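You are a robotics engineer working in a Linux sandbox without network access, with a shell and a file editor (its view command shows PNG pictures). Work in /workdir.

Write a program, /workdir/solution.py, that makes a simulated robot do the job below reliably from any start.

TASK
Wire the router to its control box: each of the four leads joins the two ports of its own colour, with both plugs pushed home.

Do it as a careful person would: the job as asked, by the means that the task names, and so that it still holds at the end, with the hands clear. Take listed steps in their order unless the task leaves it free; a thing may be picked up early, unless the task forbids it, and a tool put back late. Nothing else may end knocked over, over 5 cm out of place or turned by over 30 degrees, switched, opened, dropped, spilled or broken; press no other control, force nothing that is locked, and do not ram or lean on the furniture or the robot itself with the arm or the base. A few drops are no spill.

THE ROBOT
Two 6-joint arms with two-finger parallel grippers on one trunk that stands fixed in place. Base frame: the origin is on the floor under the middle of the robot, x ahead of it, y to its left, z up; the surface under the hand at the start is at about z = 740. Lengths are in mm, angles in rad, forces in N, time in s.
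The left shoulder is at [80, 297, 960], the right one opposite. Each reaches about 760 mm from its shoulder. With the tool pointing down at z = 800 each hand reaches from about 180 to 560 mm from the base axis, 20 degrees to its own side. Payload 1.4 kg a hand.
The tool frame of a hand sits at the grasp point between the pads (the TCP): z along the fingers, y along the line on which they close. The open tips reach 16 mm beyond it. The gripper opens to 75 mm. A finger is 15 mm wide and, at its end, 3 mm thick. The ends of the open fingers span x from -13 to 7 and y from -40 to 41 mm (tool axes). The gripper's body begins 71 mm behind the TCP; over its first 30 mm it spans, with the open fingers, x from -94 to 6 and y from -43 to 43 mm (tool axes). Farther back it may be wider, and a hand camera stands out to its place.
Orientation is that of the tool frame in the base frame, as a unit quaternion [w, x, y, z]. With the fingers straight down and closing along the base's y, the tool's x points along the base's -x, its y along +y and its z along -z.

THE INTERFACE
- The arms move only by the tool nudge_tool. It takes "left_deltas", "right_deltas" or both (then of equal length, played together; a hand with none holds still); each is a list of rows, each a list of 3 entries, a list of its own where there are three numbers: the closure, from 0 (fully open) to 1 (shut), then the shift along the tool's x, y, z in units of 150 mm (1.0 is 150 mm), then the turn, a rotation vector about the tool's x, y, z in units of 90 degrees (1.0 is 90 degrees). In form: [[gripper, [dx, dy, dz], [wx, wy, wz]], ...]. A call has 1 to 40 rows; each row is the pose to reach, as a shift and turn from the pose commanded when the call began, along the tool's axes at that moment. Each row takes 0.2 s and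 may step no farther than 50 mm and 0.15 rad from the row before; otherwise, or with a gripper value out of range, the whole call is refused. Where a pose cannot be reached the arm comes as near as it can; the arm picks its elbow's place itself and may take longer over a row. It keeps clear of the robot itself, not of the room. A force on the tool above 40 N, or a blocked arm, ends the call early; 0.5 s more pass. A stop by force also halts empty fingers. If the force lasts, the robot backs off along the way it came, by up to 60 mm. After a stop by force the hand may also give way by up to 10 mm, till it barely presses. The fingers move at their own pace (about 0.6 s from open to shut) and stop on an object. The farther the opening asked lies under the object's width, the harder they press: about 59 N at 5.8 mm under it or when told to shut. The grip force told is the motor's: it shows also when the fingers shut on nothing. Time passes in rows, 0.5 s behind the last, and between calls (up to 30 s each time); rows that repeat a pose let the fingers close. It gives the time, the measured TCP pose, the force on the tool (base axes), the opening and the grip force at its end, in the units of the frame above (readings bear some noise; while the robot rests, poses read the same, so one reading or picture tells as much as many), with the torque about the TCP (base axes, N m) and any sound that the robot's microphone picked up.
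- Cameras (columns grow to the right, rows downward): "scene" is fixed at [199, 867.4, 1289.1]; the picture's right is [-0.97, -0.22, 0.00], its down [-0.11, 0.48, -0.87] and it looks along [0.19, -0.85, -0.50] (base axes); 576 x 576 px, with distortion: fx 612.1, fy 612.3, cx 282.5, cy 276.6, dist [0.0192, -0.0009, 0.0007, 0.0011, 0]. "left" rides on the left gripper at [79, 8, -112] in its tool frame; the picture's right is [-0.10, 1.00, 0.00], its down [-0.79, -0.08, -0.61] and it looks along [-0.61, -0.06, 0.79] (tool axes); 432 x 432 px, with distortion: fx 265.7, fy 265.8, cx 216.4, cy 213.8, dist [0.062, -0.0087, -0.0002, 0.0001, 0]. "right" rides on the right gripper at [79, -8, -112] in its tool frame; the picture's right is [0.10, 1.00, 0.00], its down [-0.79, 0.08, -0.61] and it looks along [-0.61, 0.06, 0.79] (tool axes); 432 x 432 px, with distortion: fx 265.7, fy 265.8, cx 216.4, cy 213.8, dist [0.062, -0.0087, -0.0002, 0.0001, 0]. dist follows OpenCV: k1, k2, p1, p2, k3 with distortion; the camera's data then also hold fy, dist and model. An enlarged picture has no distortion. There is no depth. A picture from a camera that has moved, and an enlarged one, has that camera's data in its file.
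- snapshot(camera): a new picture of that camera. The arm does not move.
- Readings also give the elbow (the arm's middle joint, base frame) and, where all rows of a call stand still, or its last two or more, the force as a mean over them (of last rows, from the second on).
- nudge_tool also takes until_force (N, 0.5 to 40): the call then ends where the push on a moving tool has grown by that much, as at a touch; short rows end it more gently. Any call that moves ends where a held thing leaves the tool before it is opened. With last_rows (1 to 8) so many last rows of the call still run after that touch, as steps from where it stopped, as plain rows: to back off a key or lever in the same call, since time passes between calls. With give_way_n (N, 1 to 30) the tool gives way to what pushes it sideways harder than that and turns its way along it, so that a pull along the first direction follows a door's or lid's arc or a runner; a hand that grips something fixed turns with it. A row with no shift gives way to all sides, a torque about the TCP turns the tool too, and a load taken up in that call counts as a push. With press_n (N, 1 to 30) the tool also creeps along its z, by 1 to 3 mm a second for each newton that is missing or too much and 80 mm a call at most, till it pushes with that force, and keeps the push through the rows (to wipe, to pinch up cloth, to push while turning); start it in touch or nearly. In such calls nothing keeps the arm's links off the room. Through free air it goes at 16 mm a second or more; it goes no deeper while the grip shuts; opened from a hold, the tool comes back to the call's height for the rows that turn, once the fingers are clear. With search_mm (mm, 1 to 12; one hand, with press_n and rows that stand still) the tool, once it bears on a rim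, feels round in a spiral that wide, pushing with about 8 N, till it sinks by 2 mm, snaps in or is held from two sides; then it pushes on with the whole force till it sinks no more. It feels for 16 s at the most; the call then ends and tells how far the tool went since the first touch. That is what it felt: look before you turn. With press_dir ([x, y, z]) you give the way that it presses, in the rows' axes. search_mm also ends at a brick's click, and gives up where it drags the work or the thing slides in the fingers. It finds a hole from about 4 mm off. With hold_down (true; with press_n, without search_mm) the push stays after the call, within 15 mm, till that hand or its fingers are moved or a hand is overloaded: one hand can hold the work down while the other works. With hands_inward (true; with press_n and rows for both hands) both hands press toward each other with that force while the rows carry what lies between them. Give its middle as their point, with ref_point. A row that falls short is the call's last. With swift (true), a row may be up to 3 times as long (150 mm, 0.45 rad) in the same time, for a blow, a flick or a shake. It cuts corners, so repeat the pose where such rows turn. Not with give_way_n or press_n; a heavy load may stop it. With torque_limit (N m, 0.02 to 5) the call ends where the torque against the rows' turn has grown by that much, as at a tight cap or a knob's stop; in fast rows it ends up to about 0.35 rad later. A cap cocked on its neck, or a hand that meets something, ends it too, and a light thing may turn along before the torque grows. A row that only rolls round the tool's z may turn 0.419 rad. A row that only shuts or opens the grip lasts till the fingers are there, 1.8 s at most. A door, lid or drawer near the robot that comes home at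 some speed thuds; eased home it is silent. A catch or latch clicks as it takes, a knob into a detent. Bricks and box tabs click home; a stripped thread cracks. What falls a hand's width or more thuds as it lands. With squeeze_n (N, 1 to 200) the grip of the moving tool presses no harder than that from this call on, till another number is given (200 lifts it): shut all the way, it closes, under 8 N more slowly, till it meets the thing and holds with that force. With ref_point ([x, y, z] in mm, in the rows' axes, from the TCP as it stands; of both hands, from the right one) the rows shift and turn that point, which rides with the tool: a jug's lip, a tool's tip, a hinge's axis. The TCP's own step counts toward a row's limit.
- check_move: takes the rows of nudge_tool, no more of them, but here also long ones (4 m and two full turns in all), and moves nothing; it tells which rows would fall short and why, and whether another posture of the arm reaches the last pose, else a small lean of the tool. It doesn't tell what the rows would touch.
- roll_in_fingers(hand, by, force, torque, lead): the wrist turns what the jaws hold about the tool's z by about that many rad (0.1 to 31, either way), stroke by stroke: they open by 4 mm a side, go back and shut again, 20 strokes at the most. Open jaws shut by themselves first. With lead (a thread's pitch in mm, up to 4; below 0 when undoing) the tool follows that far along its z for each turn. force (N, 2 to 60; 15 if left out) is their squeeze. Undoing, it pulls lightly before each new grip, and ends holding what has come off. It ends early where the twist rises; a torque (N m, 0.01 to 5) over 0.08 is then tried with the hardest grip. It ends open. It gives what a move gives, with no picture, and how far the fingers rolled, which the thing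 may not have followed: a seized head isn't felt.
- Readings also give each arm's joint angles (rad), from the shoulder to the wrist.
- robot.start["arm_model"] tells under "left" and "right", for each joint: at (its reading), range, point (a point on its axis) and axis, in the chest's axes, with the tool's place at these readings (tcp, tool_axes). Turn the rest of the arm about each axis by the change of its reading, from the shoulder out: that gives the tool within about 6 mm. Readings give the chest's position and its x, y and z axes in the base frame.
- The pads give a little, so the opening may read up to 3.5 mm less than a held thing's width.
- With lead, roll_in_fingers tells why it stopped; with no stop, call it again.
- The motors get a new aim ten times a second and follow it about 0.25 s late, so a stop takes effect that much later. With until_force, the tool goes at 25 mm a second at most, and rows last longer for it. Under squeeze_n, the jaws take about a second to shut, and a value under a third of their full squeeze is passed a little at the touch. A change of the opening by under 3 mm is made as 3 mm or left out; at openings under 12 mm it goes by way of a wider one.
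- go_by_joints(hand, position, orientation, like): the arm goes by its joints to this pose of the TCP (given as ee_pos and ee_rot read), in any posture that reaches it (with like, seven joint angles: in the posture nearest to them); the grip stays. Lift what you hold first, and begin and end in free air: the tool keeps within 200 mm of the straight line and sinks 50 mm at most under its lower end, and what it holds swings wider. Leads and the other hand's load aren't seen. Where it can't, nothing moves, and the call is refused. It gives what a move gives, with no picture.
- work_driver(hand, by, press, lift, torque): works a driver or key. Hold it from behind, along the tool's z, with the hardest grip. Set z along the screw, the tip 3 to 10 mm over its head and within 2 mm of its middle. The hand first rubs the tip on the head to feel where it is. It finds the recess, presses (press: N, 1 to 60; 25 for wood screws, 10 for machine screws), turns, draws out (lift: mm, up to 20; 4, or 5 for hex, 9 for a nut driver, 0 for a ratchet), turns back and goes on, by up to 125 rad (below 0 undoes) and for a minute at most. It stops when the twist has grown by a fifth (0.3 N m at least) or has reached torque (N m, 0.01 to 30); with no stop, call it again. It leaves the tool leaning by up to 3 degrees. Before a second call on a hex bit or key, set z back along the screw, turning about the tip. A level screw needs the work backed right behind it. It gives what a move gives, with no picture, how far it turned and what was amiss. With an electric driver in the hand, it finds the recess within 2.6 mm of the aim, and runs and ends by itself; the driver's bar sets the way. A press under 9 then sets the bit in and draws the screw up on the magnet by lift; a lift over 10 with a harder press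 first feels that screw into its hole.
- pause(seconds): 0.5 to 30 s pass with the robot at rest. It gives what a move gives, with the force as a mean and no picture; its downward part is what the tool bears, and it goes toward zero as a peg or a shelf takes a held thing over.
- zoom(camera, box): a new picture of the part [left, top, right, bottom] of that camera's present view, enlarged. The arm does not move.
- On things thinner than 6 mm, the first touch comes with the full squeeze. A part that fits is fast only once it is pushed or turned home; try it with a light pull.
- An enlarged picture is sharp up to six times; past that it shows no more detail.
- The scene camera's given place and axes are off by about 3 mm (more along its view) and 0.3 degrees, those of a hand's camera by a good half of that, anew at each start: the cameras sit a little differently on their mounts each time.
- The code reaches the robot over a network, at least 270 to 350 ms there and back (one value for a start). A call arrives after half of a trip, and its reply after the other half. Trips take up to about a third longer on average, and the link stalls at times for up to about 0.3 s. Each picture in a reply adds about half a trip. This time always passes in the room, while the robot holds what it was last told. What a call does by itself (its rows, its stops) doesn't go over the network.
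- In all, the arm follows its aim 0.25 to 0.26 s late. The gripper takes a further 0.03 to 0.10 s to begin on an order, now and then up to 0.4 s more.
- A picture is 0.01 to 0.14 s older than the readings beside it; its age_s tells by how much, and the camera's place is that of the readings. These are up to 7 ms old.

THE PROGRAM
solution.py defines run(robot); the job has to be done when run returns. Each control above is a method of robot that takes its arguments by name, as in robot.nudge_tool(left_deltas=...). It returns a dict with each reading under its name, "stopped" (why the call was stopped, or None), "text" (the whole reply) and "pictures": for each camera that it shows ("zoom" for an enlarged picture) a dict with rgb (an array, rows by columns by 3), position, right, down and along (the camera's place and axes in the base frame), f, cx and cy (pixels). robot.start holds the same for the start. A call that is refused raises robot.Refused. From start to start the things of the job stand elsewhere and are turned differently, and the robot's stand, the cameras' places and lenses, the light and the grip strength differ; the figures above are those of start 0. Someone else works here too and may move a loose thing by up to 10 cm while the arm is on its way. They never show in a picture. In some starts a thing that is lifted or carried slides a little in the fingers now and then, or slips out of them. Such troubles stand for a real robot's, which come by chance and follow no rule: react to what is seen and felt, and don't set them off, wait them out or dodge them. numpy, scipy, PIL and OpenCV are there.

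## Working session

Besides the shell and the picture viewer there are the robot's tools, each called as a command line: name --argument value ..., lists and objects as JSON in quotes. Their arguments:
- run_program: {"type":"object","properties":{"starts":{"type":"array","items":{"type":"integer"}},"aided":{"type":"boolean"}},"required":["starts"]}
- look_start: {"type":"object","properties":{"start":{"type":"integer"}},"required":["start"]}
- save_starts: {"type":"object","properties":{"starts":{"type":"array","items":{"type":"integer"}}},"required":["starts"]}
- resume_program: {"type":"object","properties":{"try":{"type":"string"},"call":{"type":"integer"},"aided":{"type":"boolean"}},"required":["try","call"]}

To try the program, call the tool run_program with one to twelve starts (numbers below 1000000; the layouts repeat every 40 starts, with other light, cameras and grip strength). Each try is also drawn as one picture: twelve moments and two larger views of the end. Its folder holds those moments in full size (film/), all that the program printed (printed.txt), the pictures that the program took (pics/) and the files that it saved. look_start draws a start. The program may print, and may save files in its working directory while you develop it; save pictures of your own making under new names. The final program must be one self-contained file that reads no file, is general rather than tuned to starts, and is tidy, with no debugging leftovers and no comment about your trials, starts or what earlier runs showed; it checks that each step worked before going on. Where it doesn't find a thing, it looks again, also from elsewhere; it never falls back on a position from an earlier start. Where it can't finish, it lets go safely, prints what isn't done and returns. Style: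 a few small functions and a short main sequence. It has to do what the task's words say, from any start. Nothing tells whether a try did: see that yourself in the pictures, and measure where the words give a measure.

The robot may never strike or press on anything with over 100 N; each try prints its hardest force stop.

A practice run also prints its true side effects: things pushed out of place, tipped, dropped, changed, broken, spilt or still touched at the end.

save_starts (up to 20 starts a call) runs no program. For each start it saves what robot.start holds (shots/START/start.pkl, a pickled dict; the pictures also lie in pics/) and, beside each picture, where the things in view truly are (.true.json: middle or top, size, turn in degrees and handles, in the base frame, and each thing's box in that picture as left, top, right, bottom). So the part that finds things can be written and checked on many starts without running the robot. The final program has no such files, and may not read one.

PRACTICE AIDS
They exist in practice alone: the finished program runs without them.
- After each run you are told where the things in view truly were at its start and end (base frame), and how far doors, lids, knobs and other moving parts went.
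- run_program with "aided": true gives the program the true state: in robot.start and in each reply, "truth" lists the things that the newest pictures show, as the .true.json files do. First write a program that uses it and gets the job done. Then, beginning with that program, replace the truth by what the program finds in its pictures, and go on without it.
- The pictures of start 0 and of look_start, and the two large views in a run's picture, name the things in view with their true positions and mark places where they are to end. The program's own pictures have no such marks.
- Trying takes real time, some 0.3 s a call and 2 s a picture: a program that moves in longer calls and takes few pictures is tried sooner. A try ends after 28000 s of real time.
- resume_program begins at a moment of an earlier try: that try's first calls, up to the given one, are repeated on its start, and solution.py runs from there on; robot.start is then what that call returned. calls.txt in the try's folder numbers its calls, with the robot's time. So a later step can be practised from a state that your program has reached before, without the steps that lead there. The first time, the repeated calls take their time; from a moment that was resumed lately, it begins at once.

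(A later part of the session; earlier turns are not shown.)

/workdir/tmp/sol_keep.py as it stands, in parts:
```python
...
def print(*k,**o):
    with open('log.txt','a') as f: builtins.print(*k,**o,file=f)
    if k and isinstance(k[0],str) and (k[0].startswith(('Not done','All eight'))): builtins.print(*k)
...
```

run_program --starts '[5022,5063,5107,5158,5161,5205,5248,5291,5334,5379,5426,5475]'

```text
start 5022: the program ran to its end; ended at 730 s after 438 calls; force stops 0; side effects: none; picture: runs/043_start5022/film.png
truly, at the start (base frame, mm): yellow lead middle [344.0, 141.0, 743.0]; yellow plug middle [346.0, 400.0, 748.0], turned 0.0 degrees; yellow plug middle [343.0, -119.0, 748.0], turned 180.0 degrees; red lead middle [395.0, 160.0, 743.0]; red plug middle [395.0, 420.0, 748.0], turned 0.0 degrees; red plug middle [395.0, -100.0, 748.0], turned -180.0 degrees; green lead middle [413.0, 76.0, 743.0]; green plug middle [450.0, 335.0, 748.0], turned -8.0 degrees; green plug middle [379.0, -184.0, 748.0], turned 173.0 degrees; blue lead middle [487.0, 191.0, 743.0]; blue plug middle [479.0, 452.0, 748.0], turned 2.0 degrees; blue plug middle [498.0, -70.0, 748.0], turned -178.0 degrees; short divider middle [480.0, -229.0, 789.0], turned 0.0 degrees; short divider middle [480.0, -275.0, 789.0], turned 0.0 degrees; side slat middle [460.0, -330.0, 763.0], turned 0.0 degrees; side slat middle [460.0, -368.0, 763.0], turned 0.0 degrees
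truly, at the end (base frame, mm): yellow lead middle [442.0, 114.0, 774.0]; yellow plug middle [523.0, 322.0, 785.0], turned -88.0 degrees; yellow plug middle [523.0, -89.0, 785.0], turned -90.0 degrees; red lead middle [401.0, 169.0, 759.0]; red plug middle [523.0, 277.0, 785.0], turned -91.0 degrees; red plug middle [523.0, 49.0, 785.0], turned -90.0 degrees; green lead middle [411.0, 103.0, 758.0]; green plug middle [525.0, 231.0, 785.0], turned -90.0 degrees; green plug middle [525.0, -43.0, 785.0], turned -90.0 degrees; blue lead middle [429.0, 186.0, 758.0]; blue plug middle [524.0, 369.0, 785.0], turned -90.0 degrees; blue plug middle [524.0, 4.0, 785.0], turned -92.0 degrees; handle bar middle [362.0, -590.0, 749.0], turned -90.0 degrees; side slat middle [460.0, -406.0, 763.0], turned 0.0 degrees; side slat middle [460.0, -368.0, 763.0], turned 0.0 degrees; side slat middle [460.0, -330.0, 763.0], turned 0.0 degrees
All eight plugs are home.

start 5063: the program ran to its end; ended at 826 s after 484 calls; force stops 0; side effects: none; picture: runs/043_start5063/film.png
truly, at the start (base frame, mm): yellow lead middle [304.0, 2.0, 744.0]; yellow plug middle [297.0, 260.0, 749.0], turned 8.0 degrees; yellow plug middle [307.0, -257.0, 748.0], turned -179.0 degrees; red lead middle [325.0, 91.0, 744.0]; red plug middle [305.0, 349.0, 748.0], turned 5.0 degrees; red plug middle [341.0, -167.0, 748.0], turned -176.0 degrees; green lead middle [404.0, -2.0, 743.0]; green plug middle [394.0, 260.0, 748.0], turned 2.0 degrees; green plug middle [416.0, -264.0, 748.0], turned -178.0 degrees; blue lead middle [452.0, 0.0, 743.0]; blue plug middle [449.0, 262.0, 748.0], turned 1.0 degrees; blue plug middle [457.0, -261.0, 748.0], turned -179.0 degrees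; short divider middle [430.0, -329.0, 789.0], turned 0.0 degrees; short divider middle [430.0, -375.0, 789.0], turned 0.0 degrees; side slat middle [410.0, -430.0, 763.0], turned 0.0 degrees; side slat middle [410.0, -468.0, 763.0], turned 0.0 degrees
truly, at the end (base frame, mm): yellow lead middle [393.0, 14.0, 773.0]; yellow plug middle [473.0, 222.0, 785.0], turned -88.0 degrees; yellow plug middle [473.0, -189.0, 785.0], turned -90.0 degrees; red lead middle [348.0, 65.0, 759.0]; red plug middle [473.0, 177.0, 785.0], turned -90.0 degrees; red plug middle [473.0, -51.0, 785.0], turned -91.0 degrees; green lead middle [354.0, -4.0, 758.0]; green plug middle [475.0, 131.0, 785.0], turned -90.0 degrees; green plug middle [475.0, -143.0, 785.0], turned -90.0 degrees; blue lead middle [379.0, 84.0, 758.0]; blue plug middle [474.0, 269.0, 785.0], turned -90.0 degrees; blue plug middle [474.0, -97.0, 785.0], turned -90.0 degrees; side slat middle [410.0, -468.0, 763.0], turned 0.0 degrees; side slat middle [410.0, -506.0, 763.0], turned 0.0 degrees; side slat middle [410.0, -430.0, 763.0], turned 0.0 degrees; short divider middle [430.0, -375.0, 789.0], turned 0.0 degrees
blue plug, left box: the plug needs a better place for a firm grasp
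blue plug, right box: the box may have stopped the fingers short
All eight plugs are home.

start 5107: the program ran to its end; ended at 835 s after 491 calls; force stops 0; side effects: none; picture: runs/043_start5107/film.png
truly, at the start (base frame, mm): yellow lead middle [303.0, -61.0, 743.0]; yellow plug middle [318.0, 198.0, 748.0], turned -4.0 degrees; yellow plug middle [287.0, -320.0, 748.0], turned 177.0 degrees; red lead middle [329.0, 9.0, 743.0]; red plug middle [339.0, 268.0, 748.0], turned -2.0 degrees; red plug middle [320.0, -251.0, 748.0], turned 178.0 degrees; green lead middle [382.0, -56.0, 743.0]; green plug middle [373.0, 206.0, 748.0], turned 2.0 degrees; green plug middle [392.0, -318.0, 748.0], turned -178.0 degrees; blue lead middle [458.0, 1.0, 743.0]; blue plug middle [463.0, 262.0, 748.0], turned -1.0 degrees; blue plug middle [455.0, -261.0, 748.0], turned 179.0 degrees; short divider middle [430.0, -379.0, 789.0], turned 0.0 degrees; short divider middle [430.0, -425.0, 789.0], turned 0.0 degrees; end panel middle [600.0, -450.0, 885.0], turned 180.0 degrees
truly, at the end (base frame, mm): yellow lead middle [393.0, -36.0, 775.0]; yellow plug middle [473.0, 172.0, 785.0], turned -89.0 degrees; yellow plug middle [473.0, -239.0, 785.0], turned -90.0 degrees; red lead middle [347.0, 12.0, 759.0]; red plug middle [473.0, 127.0, 785.0], turned -90.0 degrees; red plug middle [473.0, -101.0, 785.0], turned -90.0 degrees; green lead middle [354.0, -55.0, 759.0]; green plug middle [475.0, 81.0, 785.0], turned -90.0 degrees; green plug middle [475.0, -193.0, 785.0], turned -90.0 degrees; blue lead middle [379.0, 35.0, 758.0]; blue plug middle [474.0, 219.0, 785.0], turned -90.0 degrees; blue plug middle [474.0, -147.0, 785.0],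 turned -90.0 degrees; short divider middle [430.0, -425.0, 789.0], turned 0.0 degrees; side slat middle [410.0, -480.0, 763.0], turned 0.0 degrees; short divider middle [430.0, -379.0, 789.0], turned 0.0 degrees; side slat middle [410.0, -518.0, 763.0], turned 0.0 degrees
blue plug, left box: the plug needs a better place for a firm grasp
blue plug, left box: the box may have stopped the fingers short
All eight plugs are home.

start 5158: the program ran to its end; ended at 731 s after 428 calls; force stops 0; side effects: none; picture: runs/043_start5158/film.png
truly, at the start (base frame, mm): yellow lead middle [287.0, 116.0, 743.0]; yellow plug middle [289.0, 375.0, 748.0], turned 0.0 degrees; yellow plug middle [286.0, -144.0, 748.0], turned 180.0 degrees; red lead middle [341.0, 161.0, 743.0]; red plug middle [338.0, 421.0, 748.0], turned 1.0 degrees; red plug middle [344.0, -98.0, 748.0], turned -179.0 degrees; green lead middle [413.0, 93.0, 743.0]; green plug middle [409.0, 355.0, 748.0], turned 1.0 degrees; green plug middle [422.0, -169.0, 748.0], turned -178.0 degrees; blue lead middle [439.0, 174.0, 743.0]; blue plug middle [443.0, 435.0, 748.0], turned -1.0 degrees; blue plug middle [433.0, -88.0, 748.0], turned 174.0 degrees; short divider middle [430.0, -229.0, 789.0], turned 0.0 degrees; short divider middle [430.0, -275.0, 789.0], turned 0.0 degrees; side slat middle [410.0, -330.0, 763.0], turned 0.0 degrees; side slat middle [410.0, -368.0, 763.0], turned 0.0 degrees
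truly, at the end (base frame, mm): yellow lead middle [392.0, 115.0, 775.0]; yellow plug middle [473.0, 322.0, 785.0], turned -88.0 degrees; yellow plug middle [473.0, -88.0, 785.0], turned -91.0 degrees; red lead middle [347.0, 163.0, 760.0]; red plug middle [473.0, 277.0, 785.0], turned -90.0 degrees; red plug middle [473.0, 49.0, 785.0], turned -90.0 degrees; green lead middle [354.0, 96.0, 759.0]; green plug middle [475.0, 231.0, 785.0], turned -90.0 degrees; green plug middle [475.0, -43.0, 785.0], turned -90.0 degrees; blue lead middle [379.0, 185.0, 758.0]; blue plug middle [474.0, 369.0, 785.0], turned -90.0 degrees; blue plug middle [474.0, 3.0, 785.0], turned -90.0 degrees; side slat middle [410.0, -406.0, 763.0], turned 0.0 degrees; handle bar middle [312.0, -590.0, 749.0], turned -90.0 degrees; side slat middle [410.0, -368.0, 763.0], turned 0.0 degrees; side slat middle [410.0, -330.0, 763.0], turned 0.0 degrees
All eight plugs are home.

start 5161: the program ran to its end; ended at 785 s after 470 calls; force stops 0; side effects: none; picture: runs/043_start5161/film.png
truly, at the start (base frame, mm): yellow lead middle [290.0, 98.0, 743.0]; yellow plug middle [291.0, 357.0, 748.0], turned 0.0 degrees; yellow plug middle [290.0, -162.0, 748.0], turned 180.0 degrees; red lead middle [328.0, 78.0, 743.0]; red plug middle [335.0, 338.0, 748.0], turned -1.0 degrees; red plug middle [323.0, -181.0, 748.0], turned 179.0 degrees; green lead middle [391.0, 171.0, 743.0]; green plug middle [407.0, 432.0, 748.0], turned -3.0 degrees; green plug middle [377.0, -91.0, 748.0], turned 177.0 degrees; blue lead middle [454.0, 119.0, 743.0]; blue plug middle [462.0, 380.0, 748.0], turned -1.0 degrees; blue plug middle [449.0, -143.0, 748.0], turned 179.0 degrees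; short divider middle [430.0, -229.0, 789.0], turned 0.0 degrees; short divider middle [430.0, -275.0, 789.0], turned 0.0 degrees; side slat middle [410.0, -330.0, 763.0], turned 0.0 degrees; side slat middle [410.0, -368.0, 763.0], turned 0.0 degrees
truly, at the end (base frame, mm): yellow lead middle [392.0, 116.0, 776.0]; yellow plug middle [473.0, 323.0, 785.0], turned -89.0 degrees; yellow plug middle [473.0, -88.0, 785.0], turned -92.0 degrees; red lead middle [347.0, 159.0, 760.0]; red plug middle [473.0, 277.0, 785.0], turned -90.0 degrees; red plug middle [473.0, 49.0, 785.0], turned -90.0 degrees; green lead middle [353.0, 102.0, 759.0]; green plug middle [475.0, 231.0, 785.0], turned -90.0 degrees; green plug middle [475.0, -43.0, 785.0], turned -89.0 degrees; blue lead middle [379.0, 184.0, 758.0]; blue plug middle [474.0, 369.0, 785.0], turned -90.0 degrees; blue plug middle [474.0, 3.0, 785.0], turned -90.0 degrees; side slat middle [410.0, -406.0, 763.0], turned 0.0 degrees; handle bar middle [312.0, -590.0, 749.0], turned -90.0 degrees; side slat middle [410.0, -368.0, 763.0], turned 0.0 degrees; side slat middle [410.0, -330.0, 763.0], turned 0.0 degrees
blue plug, left box: the plug is not clearly seen in the fingers
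All eight plugs are home.

start 5205: the program ran to its end; ended at 967 s after 580 calls; force stops 1, the hardest at 40 N; side effects: none; picture: runs/043_start5205/film.png
truly, at the start (base frame, mm): yellow lead middle [330.0, 32.0, 746.0]; yellow plug middle [382.0, 286.0, 758.0], turned -16.0 degrees; yellow plug middle [314.0, -226.0, 748.0], turned -177.0 degrees; red lead middle [321.0, 104.0, 744.0]; red plug middle [299.0, 361.0, 748.0], turned 6.0 degrees; red plug middle [319.0, -152.0, 748.0], turned -178.0 degrees; green lead middle [375.0, 63.0, 743.0]; green plug middle [379.0, 325.0, 748.0], turned 0.0 degrees; green plug middle [372.0, -199.0, 748.0], turned 179.0 degrees; blue lead middle [424.0, 33.0, 743.0]; blue plug middle [424.0, 294.0, 748.0], turned 0.0 degrees; blue plug middle [427.0, -229.0, 748.0], turned -180.0 degrees; short divider middle [430.0, -279.0, 789.0], turned 0.0 degrees; short divider middle [430.0, -325.0, 789.0], turned 0.0 degrees; side slat middle [410.0, -380.0, 763.0], turned 0.0 degrees; side slat middle [410.0, -418.0, 763.0], turned 0.0 degrees
truly, at the end (base frame, mm): yellow lead middle [395.0, 64.0, 768.0]; yellow plug middle [473.0, 273.0, 785.0], turned -90.0 degrees; yellow plug middle [473.0, -139.0, 785.0], turned -91.0 degrees; red lead middle [347.0, 113.0, 760.0]; red plug middle [473.0, 227.0, 785.0], turned -90.0 degrees; red plug middle [473.0, -1.0, 785.0], turned -90.0 degrees; green lead middle [355.0, 45.0, 762.0]; green plug middle [475.0, 181.0, 785.0], turned -90.0 degrees; green plug middle [474.0, -93.0, 785.0], turned -90.0 degrees; blue lead middle [380.0, 136.0, 757.0]; blue plug middle [474.0, 319.0, 785.0], turned -90.0 degrees; blue plug middle [474.0, -47.0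, 785.0], turned -90.0 degrees; side slat middle [410.0, -456.0, 763.0], turned 0.0 degrees; side slat middle [410.0, -418.0, 763.0], turned 0.0 degrees; side slat middle [410.0, -380.0, 763.0], turned 0.0 degrees; short divider middle [430.0, -325.0, 789.0], turned 0.0 degrees
green plug, left box: the plug needs a better place for a firm grasp
blue plug, left box: the plug needs a better place for a firm grasp
red plug, right box: the fingers did not shut on the plug
red plug, right box: the plug is not clearly seen in the fingers
All eight plugs are home.

start 5248: the program ran to its end; ended at 740 s after 436 calls; force stops 0; side effects: none; picture: runs/043_start5248/film.png
truly, at the start (base frame, mm): yellow lead middle [297.0, 42.0, 743.0]; yellow plug middle [304.0, 302.0, 748.0], turned -1.0 degrees; yellow plug middle [291.0, -218.0, 748.0], turned 179.0 degrees; red lead middle [336.0, 43.0, 743.0]; red plug middle [337.0, 303.0, 748.0], turned 0.0 degrees; red plug middle [336.0, -217.0, 748.0], turned 180.0 degrees; green lead middle [400.0, 32.0, 743.0]; green plug middle [388.0, 294.0, 748.0], turned 3.0 degrees; green plug middle [415.0, -229.0, 748.0], turned -177.0 degrees; blue lead middle [454.0, 65.0, 743.0]; blue plug middle [460.0, 326.0, 748.0], turned -1.0 degrees; blue plug middle [451.0, -197.0, 748.0], turned 179.0 degrees; short divider middle [430.0, -329.0, 789.0], turned 0.0 degrees; short divider middle [430.0, -375.0, 789.0], turned 0.0 degrees; side slat middle [410.0, -430.0, 763.0], turned 0.0 degrees; end panel middle [600.0, -400.0, 885.0], turned 180.0 degrees
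truly, at the end (base frame, mm): yellow lead middle [393.0, 15.0, 776.0]; yellow plug middle [473.0, 223.0, 785.0], turned -89.0 degrees; yellow plug middle [473.0, -189.0, 785.0], turned -90.0 degrees; red lead middle [347.0, 67.0, 760.0]; red plug middle [473.0, 177.0, 785.0], turned -90.0 degrees; red plug middle [473.0, -51.0, 785.0], turned -91.0 degrees; green lead middle [354.0, -4.0, 759.0]; green plug middle [475.0, 131.0, 785.0], turned -90.0 degrees; green plug middle [475.0, -143.0, 785.0], turned -90.0 degrees; blue lead middle [379.0, 83.0, 758.0]; blue plug middle [474.0, 269.0, 785.0], turned -90.0 degrees; blue plug middle [475.0, -97.0, 785.0], turned -90.0 degrees; side slat middle [410.0, -468.0, 763.0], turned 0.0 degrees; short divider middle [430.0, -375.0, 789.0], turned 0.0 degrees; side slat middle [410.0, -430.0, 763.0], turned 0.0 degrees; side slat middle [410.0, -506.0, 763.0], turned 0.0 degrees
blue plug, left box: the plug needs a better place for a firm grasp
All eight plugs are home.

start 5291: the program ran to its end; ended at 702 s after 423 calls; force stops 0; side effects: none; picture: runs/043_start5291/film.png
truly, at the start (base frame, mm): yellow lead middle [293.0, 86.0, 743.0]; yellow plug middle [283.0, 346.0, 748.0], turned 2.0 degrees; yellow plug middle [304.0, -173.0, 748.0], turned -178.0 degrees; red lead middle [335.0, 179.0, 743.0]; red plug middle [325.0, 438.0, 748.0], turned 2.0 degrees; red plug middle [346.0, -81.0, 748.0], turned -178.0 degrees; green lead middle [392.0, 167.0, 743.0]; green plug middle [385.0, 429.0, 748.0], turned 2.0 degrees; green plug middle [401.0, -95.0, 748.0], turned -178.0 degrees; blue lead middle [442.0, 117.0, 743.0]; blue plug middle [428.0, 378.0, 748.0], turned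 3.0 degrees; blue plug middle [459.0, -145.0, 748.0], turned -177.0 degrees; short divider middle [430.0, -229.0, 789.0], turned 0.0 degrees; short divider middle [430.0, -275.0, 789.0], turned 0.0 degrees; side slat middle [410.0, -330.0, 763.0], turned 0.0 degrees; side slat middle [410.0, -368.0, 763.0], turned 0.0 degrees
truly, at the end (base frame, mm): yellow lead middle [392.0, 116.0, 777.0]; yellow plug middle [473.0, 323.0, 785.0], turned -89.0 degrees; yellow plug middle [472.0, -88.0, 785.0], turned -93.0 degrees; red lead middle [347.0, 170.0, 760.0]; red plug middle [473.0, 277.0, 785.0], turned -90.0 degrees; red plug middle [472.0, 50.0, 785.0], turned -92.0 degrees; green lead middle [354.0, 105.0, 759.0]; green plug middle [475.0, 231.0, 785.0], turned -90.0 degrees; green plug middle [475.0, -43.0, 785.0], turned -54.0 degrees; blue lead middle [379.0, 184.0, 758.0]; blue plug middle [474.0, 369.0, 785.0], turned -90.0 degrees; blue plug middle [475.0, 3.0, 785.0], turned -90.0 degrees; side slat middle [410.0, -406.0, 763.0], turned 0.0 degrees; handle bar middle [312.0, -590.0, 749.0], turned -90.0 degrees; side slat middle [410.0, -368.0, 763.0], turned 0.0 degrees; side slat middle [410.0, -330.0, 763.0], turned 0.0 degrees
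All eight plugs are home.

start 5334: the program ran to its end; ended at 806 s after 464 calls; force stops 0; side effects: none; picture: runs/043_start5334/film.png
truly, at the start (base frame, mm): yellow lead middle [358.0, 187.0, 743.0]; yellow plug middle [363.0, 447.0, 748.0], turned -1.0 degrees; yellow plug middle [353.0, -73.0, 748.0], turned 179.0 degrees; red lead middle [390.0, 110.0, 743.0]; red plug middle [396.0, 370.0, 748.0], turned -1.0 degrees; red plug middle [386.0, -150.0, 748.0], turned 179.0 degrees; green lead middle [433.0, 157.0, 743.0]; green plug middle [443.0, 418.0, 748.0], turned -2.0 degrees; green plug middle [424.0, -105.0, 748.0], turned 178.0 degrees; blue lead middle [488.0, 140.0, 743.0]; blue plug middle [497.0, 401.0, 748.0], turned -2.0 degrees; blue plug middle [481.0, -122.0, 748.0], turned 178.0 degrees; side slat middle [460.0, -406.0, 763.0], turned 0.0 degrees; side slat middle [460.0, -368.0, 763.0], turned 0.0 degrees; side slat middle [460.0, -330.0, 763.0], turned 0.0 degrees; short divider middle [480.0, -275.0, 789.0], turned 0.0 degrees
truly, at the end (base frame, mm): yellow lead middle [444.0, 115.0, 772.0]; yellow plug middle [523.0, 323.0, 785.0], turned -89.0 degrees; yellow plug middle [523.0, -89.0, 785.0], turned -90.0 degrees; red lead middle [396.0, 164.0, 761.0]; red plug middle [523.0, 277.0, 785.0], turned -90.0 degrees; red plug middle [523.0, 49.0, 785.0], turned -90.0 degrees; green lead middle [405.0, 93.0, 757.0]; green plug middle [525.0, 231.0, 785.0], turned -90.0 degrees; green plug middle [525.0, -43.0, 785.0], turned -90.0 degrees; blue lead middle [430.0, 184.0, 758.0]; blue plug middle [524.0, 369.0, 785.0], turned -90.0 degrees; blue plug middle [524.0, 3.0, 785.0], turned -89.0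 degrees; handle bar middle [362.0, -590.0, 749.0], turned -90.0 degrees; side slat middle [460.0, -406.0, 763.0], turned 0.0 degrees; side slat middle [460.0, -368.0, 763.0], turned 0.0 degrees; side slat middle [460.0, -330.0, 763.0], turned 0.0 degrees
blue plug, right box: the plug does not go home
All eight plugs are home.

start 5379: the program ran to its end; ended at 825 s after 497 calls; force stops 0; side effects: none; picture: runs/043_start5379/film.png
truly, at the start (base frame, mm): yellow lead middle [285.0, 71.0, 743.0]; yellow plug middle [294.0, 331.0, 748.0], turned -2.0 degrees; yellow plug middle [277.0, -188.0, 748.0], turned 178.0 degrees; red lead middle [348.0, 118.0, 743.0]; red plug middle [342.0, 378.0, 748.0], turned 1.0 degrees; red plug middle [354.0, -142.0, 748.0], turned -179.0 degrees; green lead middle [387.0, 94.0, 743.0]; green plug middle [388.0, 356.0, 748.0], turned 0.0 degrees; green plug middle [388.0, -168.0, 748.0], turned -180.0 degrees; blue lead middle [430.0, 52.0, 743.0]; blue plug middle [432.0, 314.0, 748.0], turned 0.0 degrees; blue plug middle [430.0, -209.0, 748.0], turned 180.0 degrees; short divider middle [430.0, -279.0, 789.0], turned 0.0 degrees; short divider middle [430.0, -325.0, 789.0], turned 0.0 degrees; side slat middle [410.0, -380.0, 763.0], turned 0.0 degrees; side slat middle [410.0, -418.0, 763.0], turned 0.0 degrees
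truly, at the end (base frame, mm): yellow lead middle [394.0, 66.0, 777.0]; yellow plug middle [473.0, 273.0, 785.0], turned -90.0 degrees; yellow plug middle [473.0, -139.0, 786.0], turned -90.0 degrees; red lead middle [348.0, 112.0, 759.0]; red plug middle [473.0, 227.0, 785.0], turned -90.0 degrees; red plug middle [473.0, -1.0, 785.0], turned -90.0 degrees; green lead middle [356.0, 51.0, 760.0]; green plug middle [475.0, 181.0, 785.0], turned -90.0 degrees; green plug middle [475.0, -93.0, 785.0], turned -91.0 degrees; blue lead middle [379.0, 135.0, 759.0]; blue plug middle [474.0, 319.0, 785.0], turned -90.0 degrees; blue plug middle [474.0, -47.0, 785.0], turned -90.0 degrees; side slat middle [410.0, -456.0, 763.0], turned 0.0 degrees; side slat middle [410.0, -418.0, 763.0], turned 0.0 degrees; side slat middle [410.0, -380.0, 763.0], turned 0.0 degrees; short divider middle [430.0, -325.0, 789.0], turned 0.0 degrees
blue plug, right box: the box may have stopped the fingers short
yellow plug, right box: the plug needs a better place for a firm grasp
All eight plugs are home.

start 5426: the program ran to its end; ended at 1053 s after 664 calls; force stops 0; side effects: none; picture: runs/043_start5426/film.png
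truly, at the start (base frame, mm): yellow lead middle [305.0, 128.0, 743.0]; yellow plug middle [304.0, 388.0, 748.0], turned 0.0 degrees; yellow plug middle [306.0, -132.0, 748.0], turned -180.0 degrees; red lead middle [332.0, 45.0, 743.0]; red plug middle [332.0, 304.0, 748.0], turned 0.0 degrees; red plug middle [333.0, -215.0, 748.0], turned -180.0 degrees; green lead middle [373.0, 103.0, 743.0]; green plug middle [366.0, 364.0, 748.0], turned 2.0 degrees; green plug middle [382.0, -159.0, 748.0], turned -178.0 degrees; blue lead middle [467.0, 144.0, 743.0]; blue plug middle [487.0, 405.0, 748.0], turned -4.0 degrees; blue plug middle [449.0, -117.0, 748.0], turned 176.0 degrees; short divider middle [430.0, -279.0, 789.0], turned 0.0 degrees; short divider middle [430.0, -325.0, 789.0], turned 0.0 degrees; side slat middle [410.0, -380.0, 763.0], turned 0.0 degrees
truly, at the end (base frame, mm): yellow lead middle [393.0, 64.0, 775.0]; yellow plug middle [473.0, 272.0, 785.0], turned -89.0 degrees; yellow plug middle [473.0, -139.0, 785.0], turned -90.0 degrees; red lead middle [347.0, 113.0, 759.0]; red plug middle [473.0, 227.0, 785.0], turned -90.0 degrees; red plug middle [473.0, -1.0, 785.0], turned -90.0 degrees; green lead middle [354.0, 44.0, 758.0]; green plug middle [475.0, 181.0, 785.0], turned -90.0 degrees; green plug middle [475.0, -93.0, 785.0], turned -90.0 degrees; blue lead middle [379.0, 134.0, 758.0]; blue plug middle [474.0, 319.0, 785.0], turned -89.0 degrees; blue plug middle [474.0, -47.0, 785.0], turned -90.0 degrees; side slat middle [410.0, -456.0, 763.0], turned 0.0 degrees; side slat middle [410.0, -418.0, 763.0], turned 0.0 degrees; side slat middle [410.0, -380.0, 763.0], turned 0.0 degrees; short divider middle [430.0, -325.0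, 789.0], turned 0.0 degrees
blue plug, left box: the plug does not lie flat between the fingers
blue plug, left box: the plug needs a better place for a firm grasp
yellow plug, left box: the pin does not find the hole
All eight plugs are home.

start 5475: the program ran to its end; ended at 801 s after 472 calls; force stops 0; side effects: none; picture: runs/043_start5475/film.png
truly, at the start (base frame, mm): yellow lead middle [308.0, 109.0, 743.0]; yellow plug middle [304.0, 369.0, 748.0], turned 1.0 degrees; yellow plug middle [313.0, -151.0, 748.0], turned -179.0 degrees; red lead middle [344.0, 121.0, 743.0]; red plug middle [342.0, 381.0, 748.0], turned 0.0 degrees; red plug middle [346.0, -138.0, 748.0], turned -180.0 degrees; green lead middle [403.0, 114.0, 743.0]; green plug middle [416.0, 375.0, 748.0], turned -3.0 degrees; green plug middle [391.0, -148.0, 748.0], turned 177.0 degrees; blue lead middle [451.0, 138.0, 743.0]; blue plug middle [464.0, 399.0, 748.0], turned -2.0 degrees; blue plug middle [441.0, -124.0, 748.0], turned 178.0 degrees; short divider middle [430.0, -279.0, 789.0], turned 0.0 degrees; short divider middle [430.0, -325.0, 789.0], turned 0.0 degrees; side slat middle [410.0, -380.0, 763.0], turned 0.0 degrees
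truly, at the end (base frame, mm): yellow lead middle [392.0, 64.0, 777.0]; yellow plug middle [473.0, 272.0, 785.0], turned -88.0 degrees; yellow plug middle [473.0, -139.0, 785.0], turned -90.0 degrees; red lead middle [347.0, 119.0, 760.0]; red plug middle [473.0, 227.0, 785.0], turned -90.0 degrees; red plug middle [473.0, 0.0, 785.0], turned -91.0 degrees; green lead middle [356.0, 58.0, 760.0]; green plug middle [475.0, 181.0, 785.0], turned -90.0 degrees; green plug middle [475.0, -93.0, 785.0], turned -90.0 degrees; blue lead middle [379.0, 135.0, 758.0]; blue plug middle [474.0, 319.0, 785.0], turned -90.0 degrees; blue plug middle [474.0, -47.0, 785.0], turned -90.0 degrees; side slat middle [410.0, -456.0, 763.0], turned 0.0 degrees; side slat middle [410.0, -418.0, 763.0], turned 0.0 degrees; side slat middle [410.0, -380.0, 763.0], turned 0.0 degrees; short divider middle [430.0, -325.0, 789.0], turned 0.0 degrees
blue plug, left box: the plug needs a better place for a firm grasp
All eight plugs are home.
```

View /workdir/runs/043_start5291/film.png

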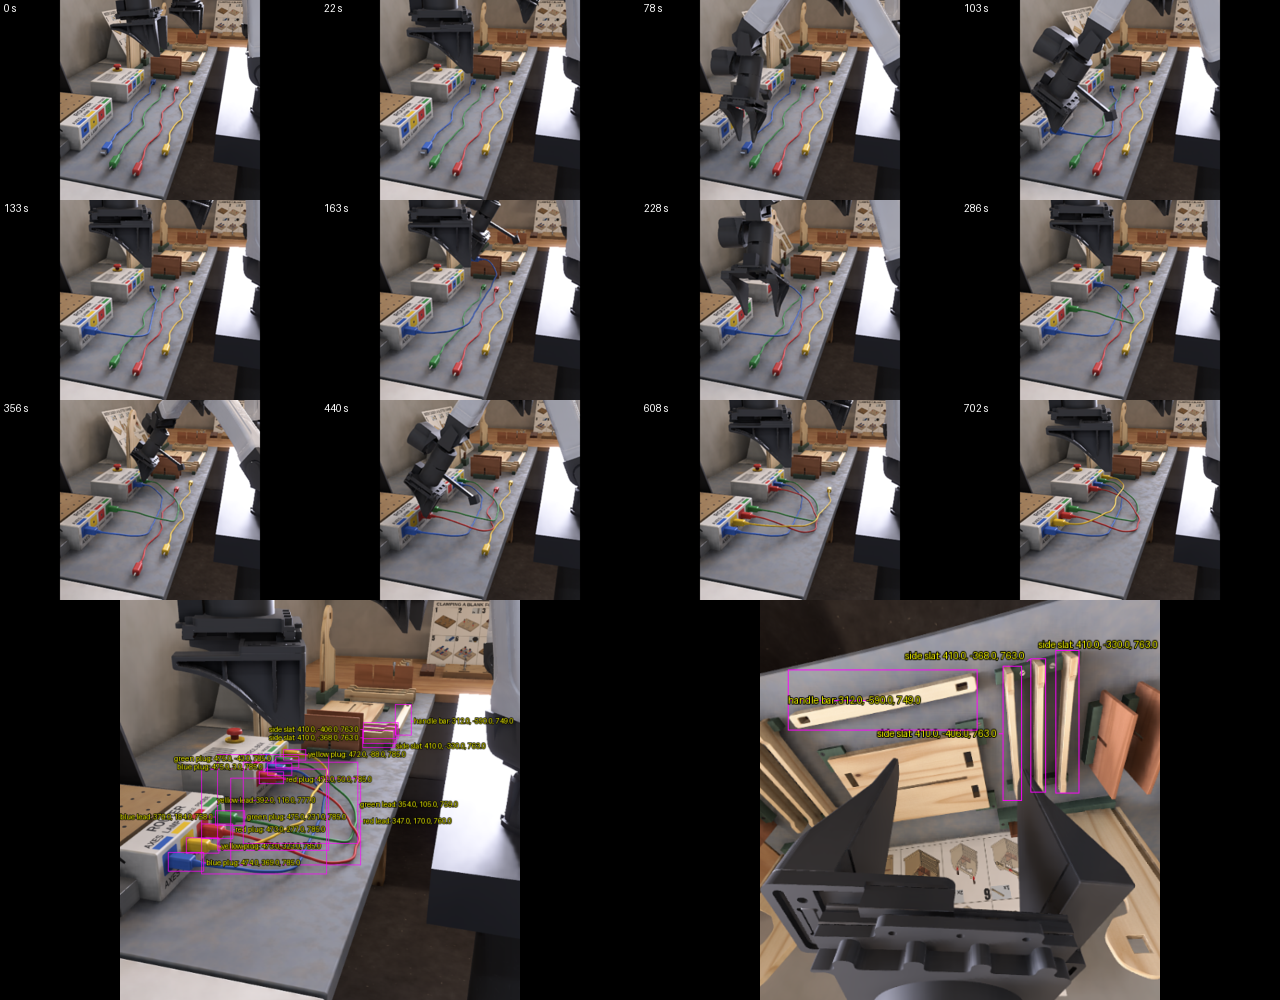

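```bash
cd /workdir; cat tmp/surv.py; cat tmp/tile.py; ls runs/043_start5291 | head -20; ls runs/043_start5291/pics | tail -12; ls runs/043_start5205/pics | tail -12; grep -n -i "force\|stop" runs/043_start5205/calls.txt | head
```

```text
import glob,os,json,sys
d,side,a,b=sys.argv[1],sys.argv[2],int(sys.argv[3]),int(sys.argv[4])
fs=sorted(glob.glob(d+'/pics/*_*t.png'),key=lambda f:int(os.path.basename(f).split('_')[0]))
out=[f for f in fs if json.load(open(f[:-4]+'.json'))['position'][2]>1020 and (side=='both' or side in os.path.basename(f))]
open('tmp/list.txt','w').write(' '.join(out[a:b]))
import sys,glob,numpy as np,cv2
out=sys.argv[1];c=int(sys.argv[2]);sz=int(sys.argv[3]);fs=sys.argv[4:]
ims=[]
for f in fs:
    im=cv2.imread(f);h,w=im.shape[:2];k=sz/max(h,w);im=cv2.resize(im,(int(w*k),int(h*k)),interpolation=cv2.INTER_AREA if k<1 else cv2.INTER_CUBIC)
    b=np.zeros((sz,sz,3),np.uint8);b[:im.shape[0],:im.shape[1]]=im
    cv2.putText(b,f.split('/')[-1][:-4],(3,14),0,.5,(0,255,255),1);ims.append(b)
while len(ims)%c: ims.append(np.zeros((sz,sz,3),np.uint8))
cv2.imwrite(out,np.vstack([np.hstack(ims[i:i+c]) for i in range(0,len(ims),c)]))
calls.txt
film
film.png
pics
printed.txt
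solution.py
452_zoom.json
452_zoom.png
454_zoom.json
454_zoom.png
462_left.json
462_left.png
463_zoom.json
463_zoom.png
468_right.json
468_right.png
469_zoom.json
469_zoom.png
614_zoom.json
614_zoom.png
616_zoom.json
616_zoom.png
623_left.json
623_left.png
624_zoom.json
624_zoom.png
629_right.json
629_right.png
630_zoom.json
630_zoom.png
```

```bash
cd /workdir; fs=""; for s in 5291 5205 5334; do fs="$fs $(ls runs/043_start$s/pics/*_zoom.png | sort -V | tail -2)"; done; python3 tmp/tile.py tmp/t.png 2 640 $fs; echo $fs; python3 - <<'E'
import cv2
im=cv2.imread('/workdir/tmp/t.png');print(im.shape)
E
head -c 1500 runs/043_start5205/calls.txt; grep -n -i "stopp" runs/043_start5205/calls.txt | head
```

```text
runs/043_start5291/pics/463_zoom.png runs/043_start5291/pics/469_zoom.png runs/043_start5205/pics/624_zoom.png runs/043_start5205/pics/630_zoom.png runs/043_start5334/pics/505_zoom.png runs/043_start5334/pics/511_zoom.png
(1920, 1280, 3)
1 1.1 s go_by_joints
2 2.1 s go_by_joints
3 6.0 s nudge_tool
4 7.0 s go_by_joints
5 10.5 s nudge_tool
6 11.5 s go_by_joints
7 11.8 s snapshot
8 12.7 s zoom
9 16.5 s nudge_tool
10 17.5 s go_by_joints
11 20.8 s nudge_tool
12 21.8 s go_by_joints
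13 22.1 s snapshot
14 22.9 s zoom
15 25.5 s nudge_tool
16 26.6 s go_by_joints
17 26.9 s snapshot
18 27.5 s zoom
19 31.5 s nudge_tool
20 32.5 s go_by_joints
21 35.4 s nudge_tool
22 36.5 s go_by_joints
23 36.8 s snapshot
24 37.5 s zoom
25 56.2 s nudge_tool
26 57.2 s go_by_joints
27 57.5 s snapshot
28 58.2 s zoom
29 60.3 s zoom
30 67.6 s nudge_tool
31 68.7 s go_by_joints
32 69.0 s zoom
33 72.4 s nudge_tool
34 72.7 s zoom
35 75.4 s nudge_tool
36 75.7 s zoom
37 77.9 s nudge_tool
38 79.3 s nudge_tool
39 80.8 s nudge_tool
40 82.2 s nudge_tool
41 84.2 s nudge_tool
42 86.7 s nudge_tool
43 87.0 s zoom
44 89.1 s nudge_tool
45 92.1 s nudge_tool
46 94.8 s nudge_tool
47 96.8 s nudge_tool
48 99.1 s nudge_tool
49 104.0 s nudge_tool
50 105.0 s go_by_joints
51 107.7 s nudge_tool
52 108.0 s snapshot
53 108.6 s zoom
54 110.4 s zoom
55 117.2 s nudge_tool
56 118.2 s go_by_joints
57 118.5 s zoom
58 121.5 s nudge_tool
59 121.8 s zoom
60 124.9 s nudge_tool
61 125.2 s zoom
62 127.5 s nudge_tool
63 129.0 s nudge_tool
64 130.4 s nudge_tool
65 131.8 s nudge_tool
66 133.9 s nudge_tool
67 136.3 s nudge_tool
68 136.6 s zoom
69 141.8 s nudge_tool
70 142.8 s go_by_joints
71 143.1 s snapshot
72 144.0 s zoom
73 146.9 s nudge_tool
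74 149.4 s nudge_tool
75 149.7 s zoom
76 15
```

View /workdir/tmp/t.png

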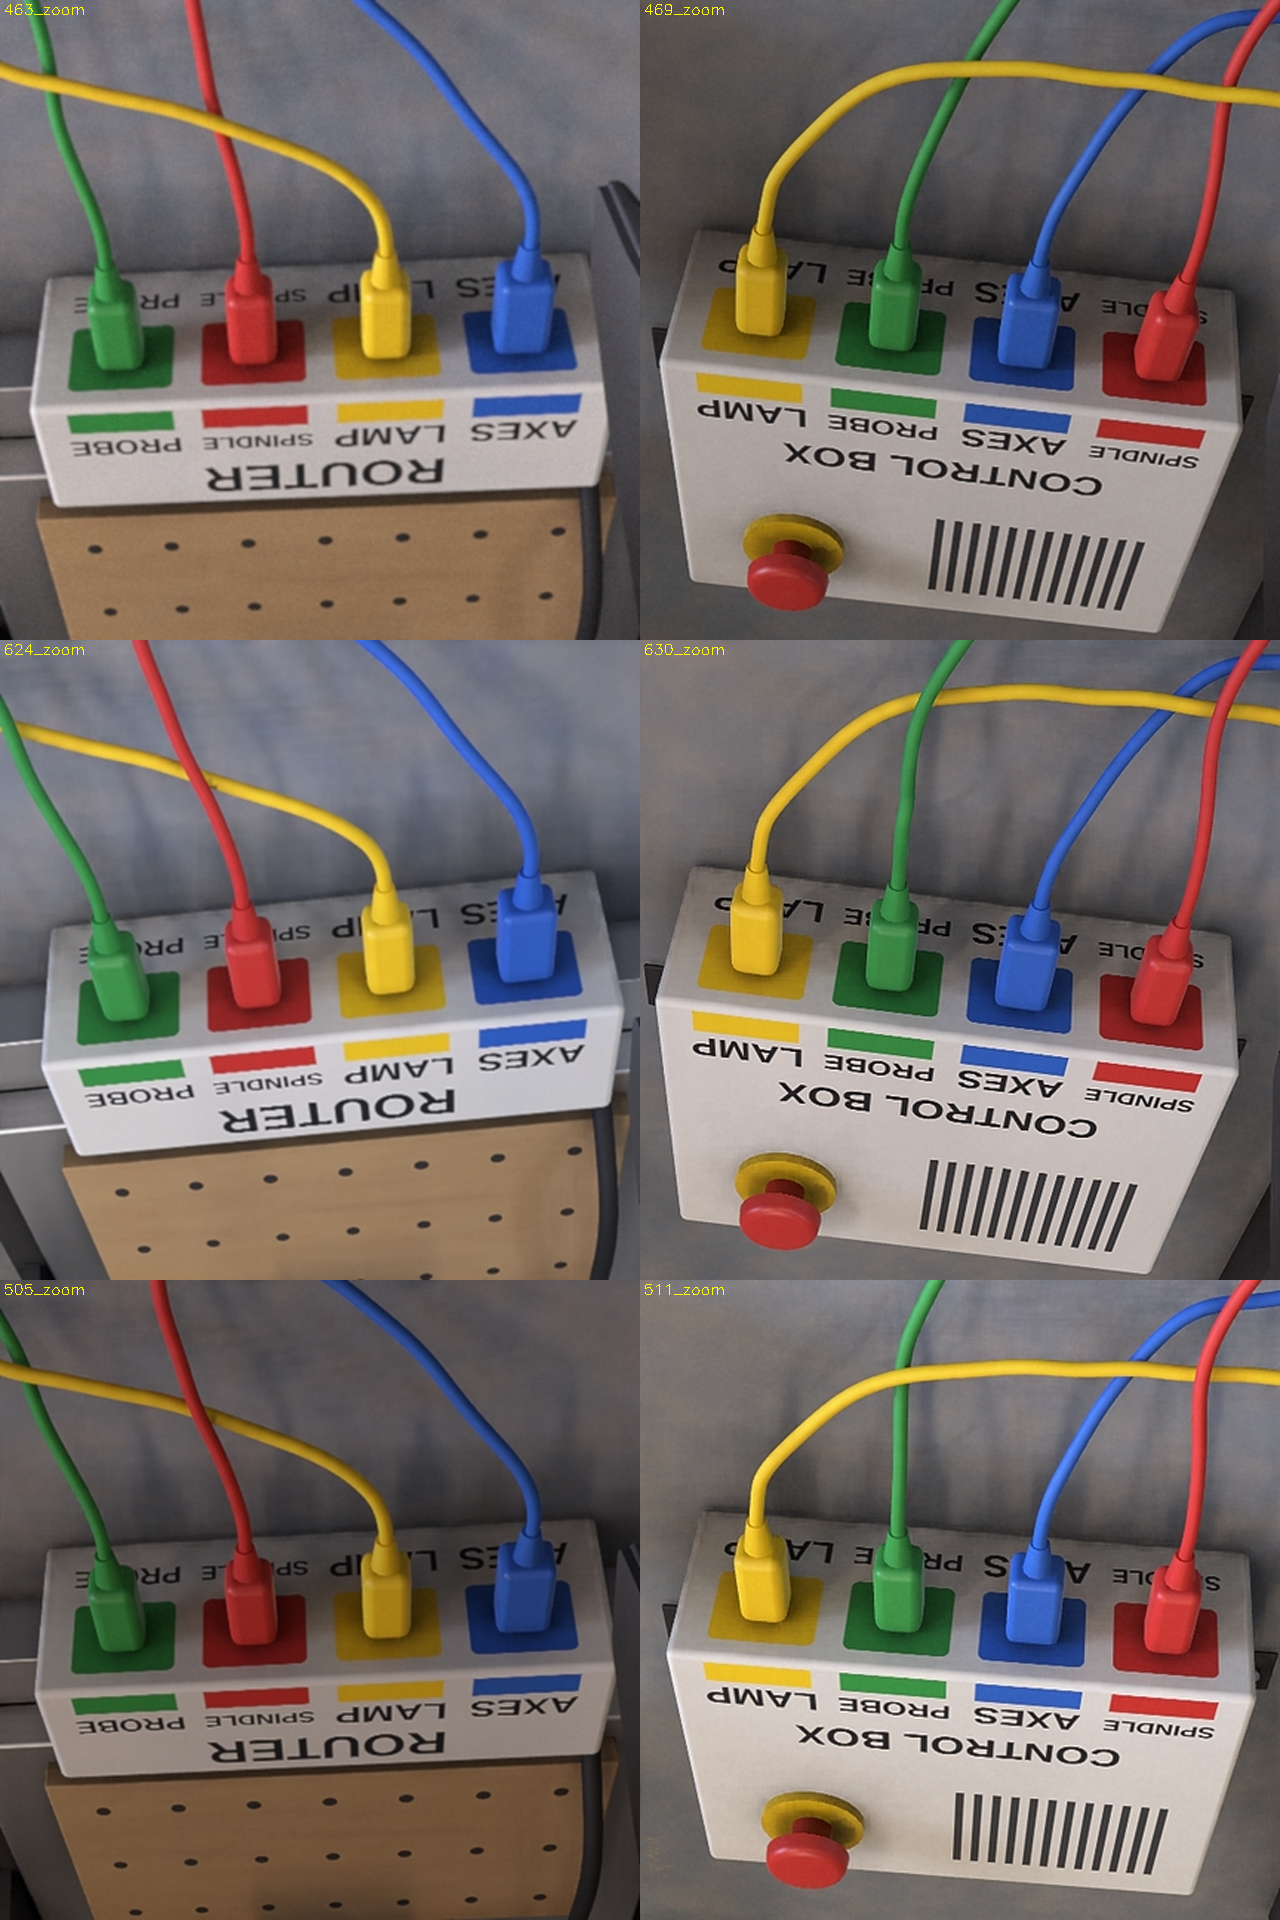

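```bash
cd /workdir; fs=""; for s in 5022 5063 5107 5158 5161 5248 5379 5426 5475; do fs="$fs $(ls runs/043_start$s/pics/*_zoom.png | sort -V | tail -2)"; done; python3 tmp/tile.py tmp/t.png 4 400 $fs; grep -v -E "s (nudge_tool|zoom|snapshot|go_by_joints)$" runs/043_start5205/calls.txt | head; cat runs/043_start5205/printed.txt; cmp runs/043_start5205/solution.py solution.py && echo same file
```

```text
green plug, left box: the plug needs a better place for a firm grasp
blue plug, left box: the plug needs a better place for a firm grasp
red plug, right box: the fingers did not shut on the plug
red plug, right box: the plug is not clearly seen in the fingers
All eight plugs are home.
same file
```

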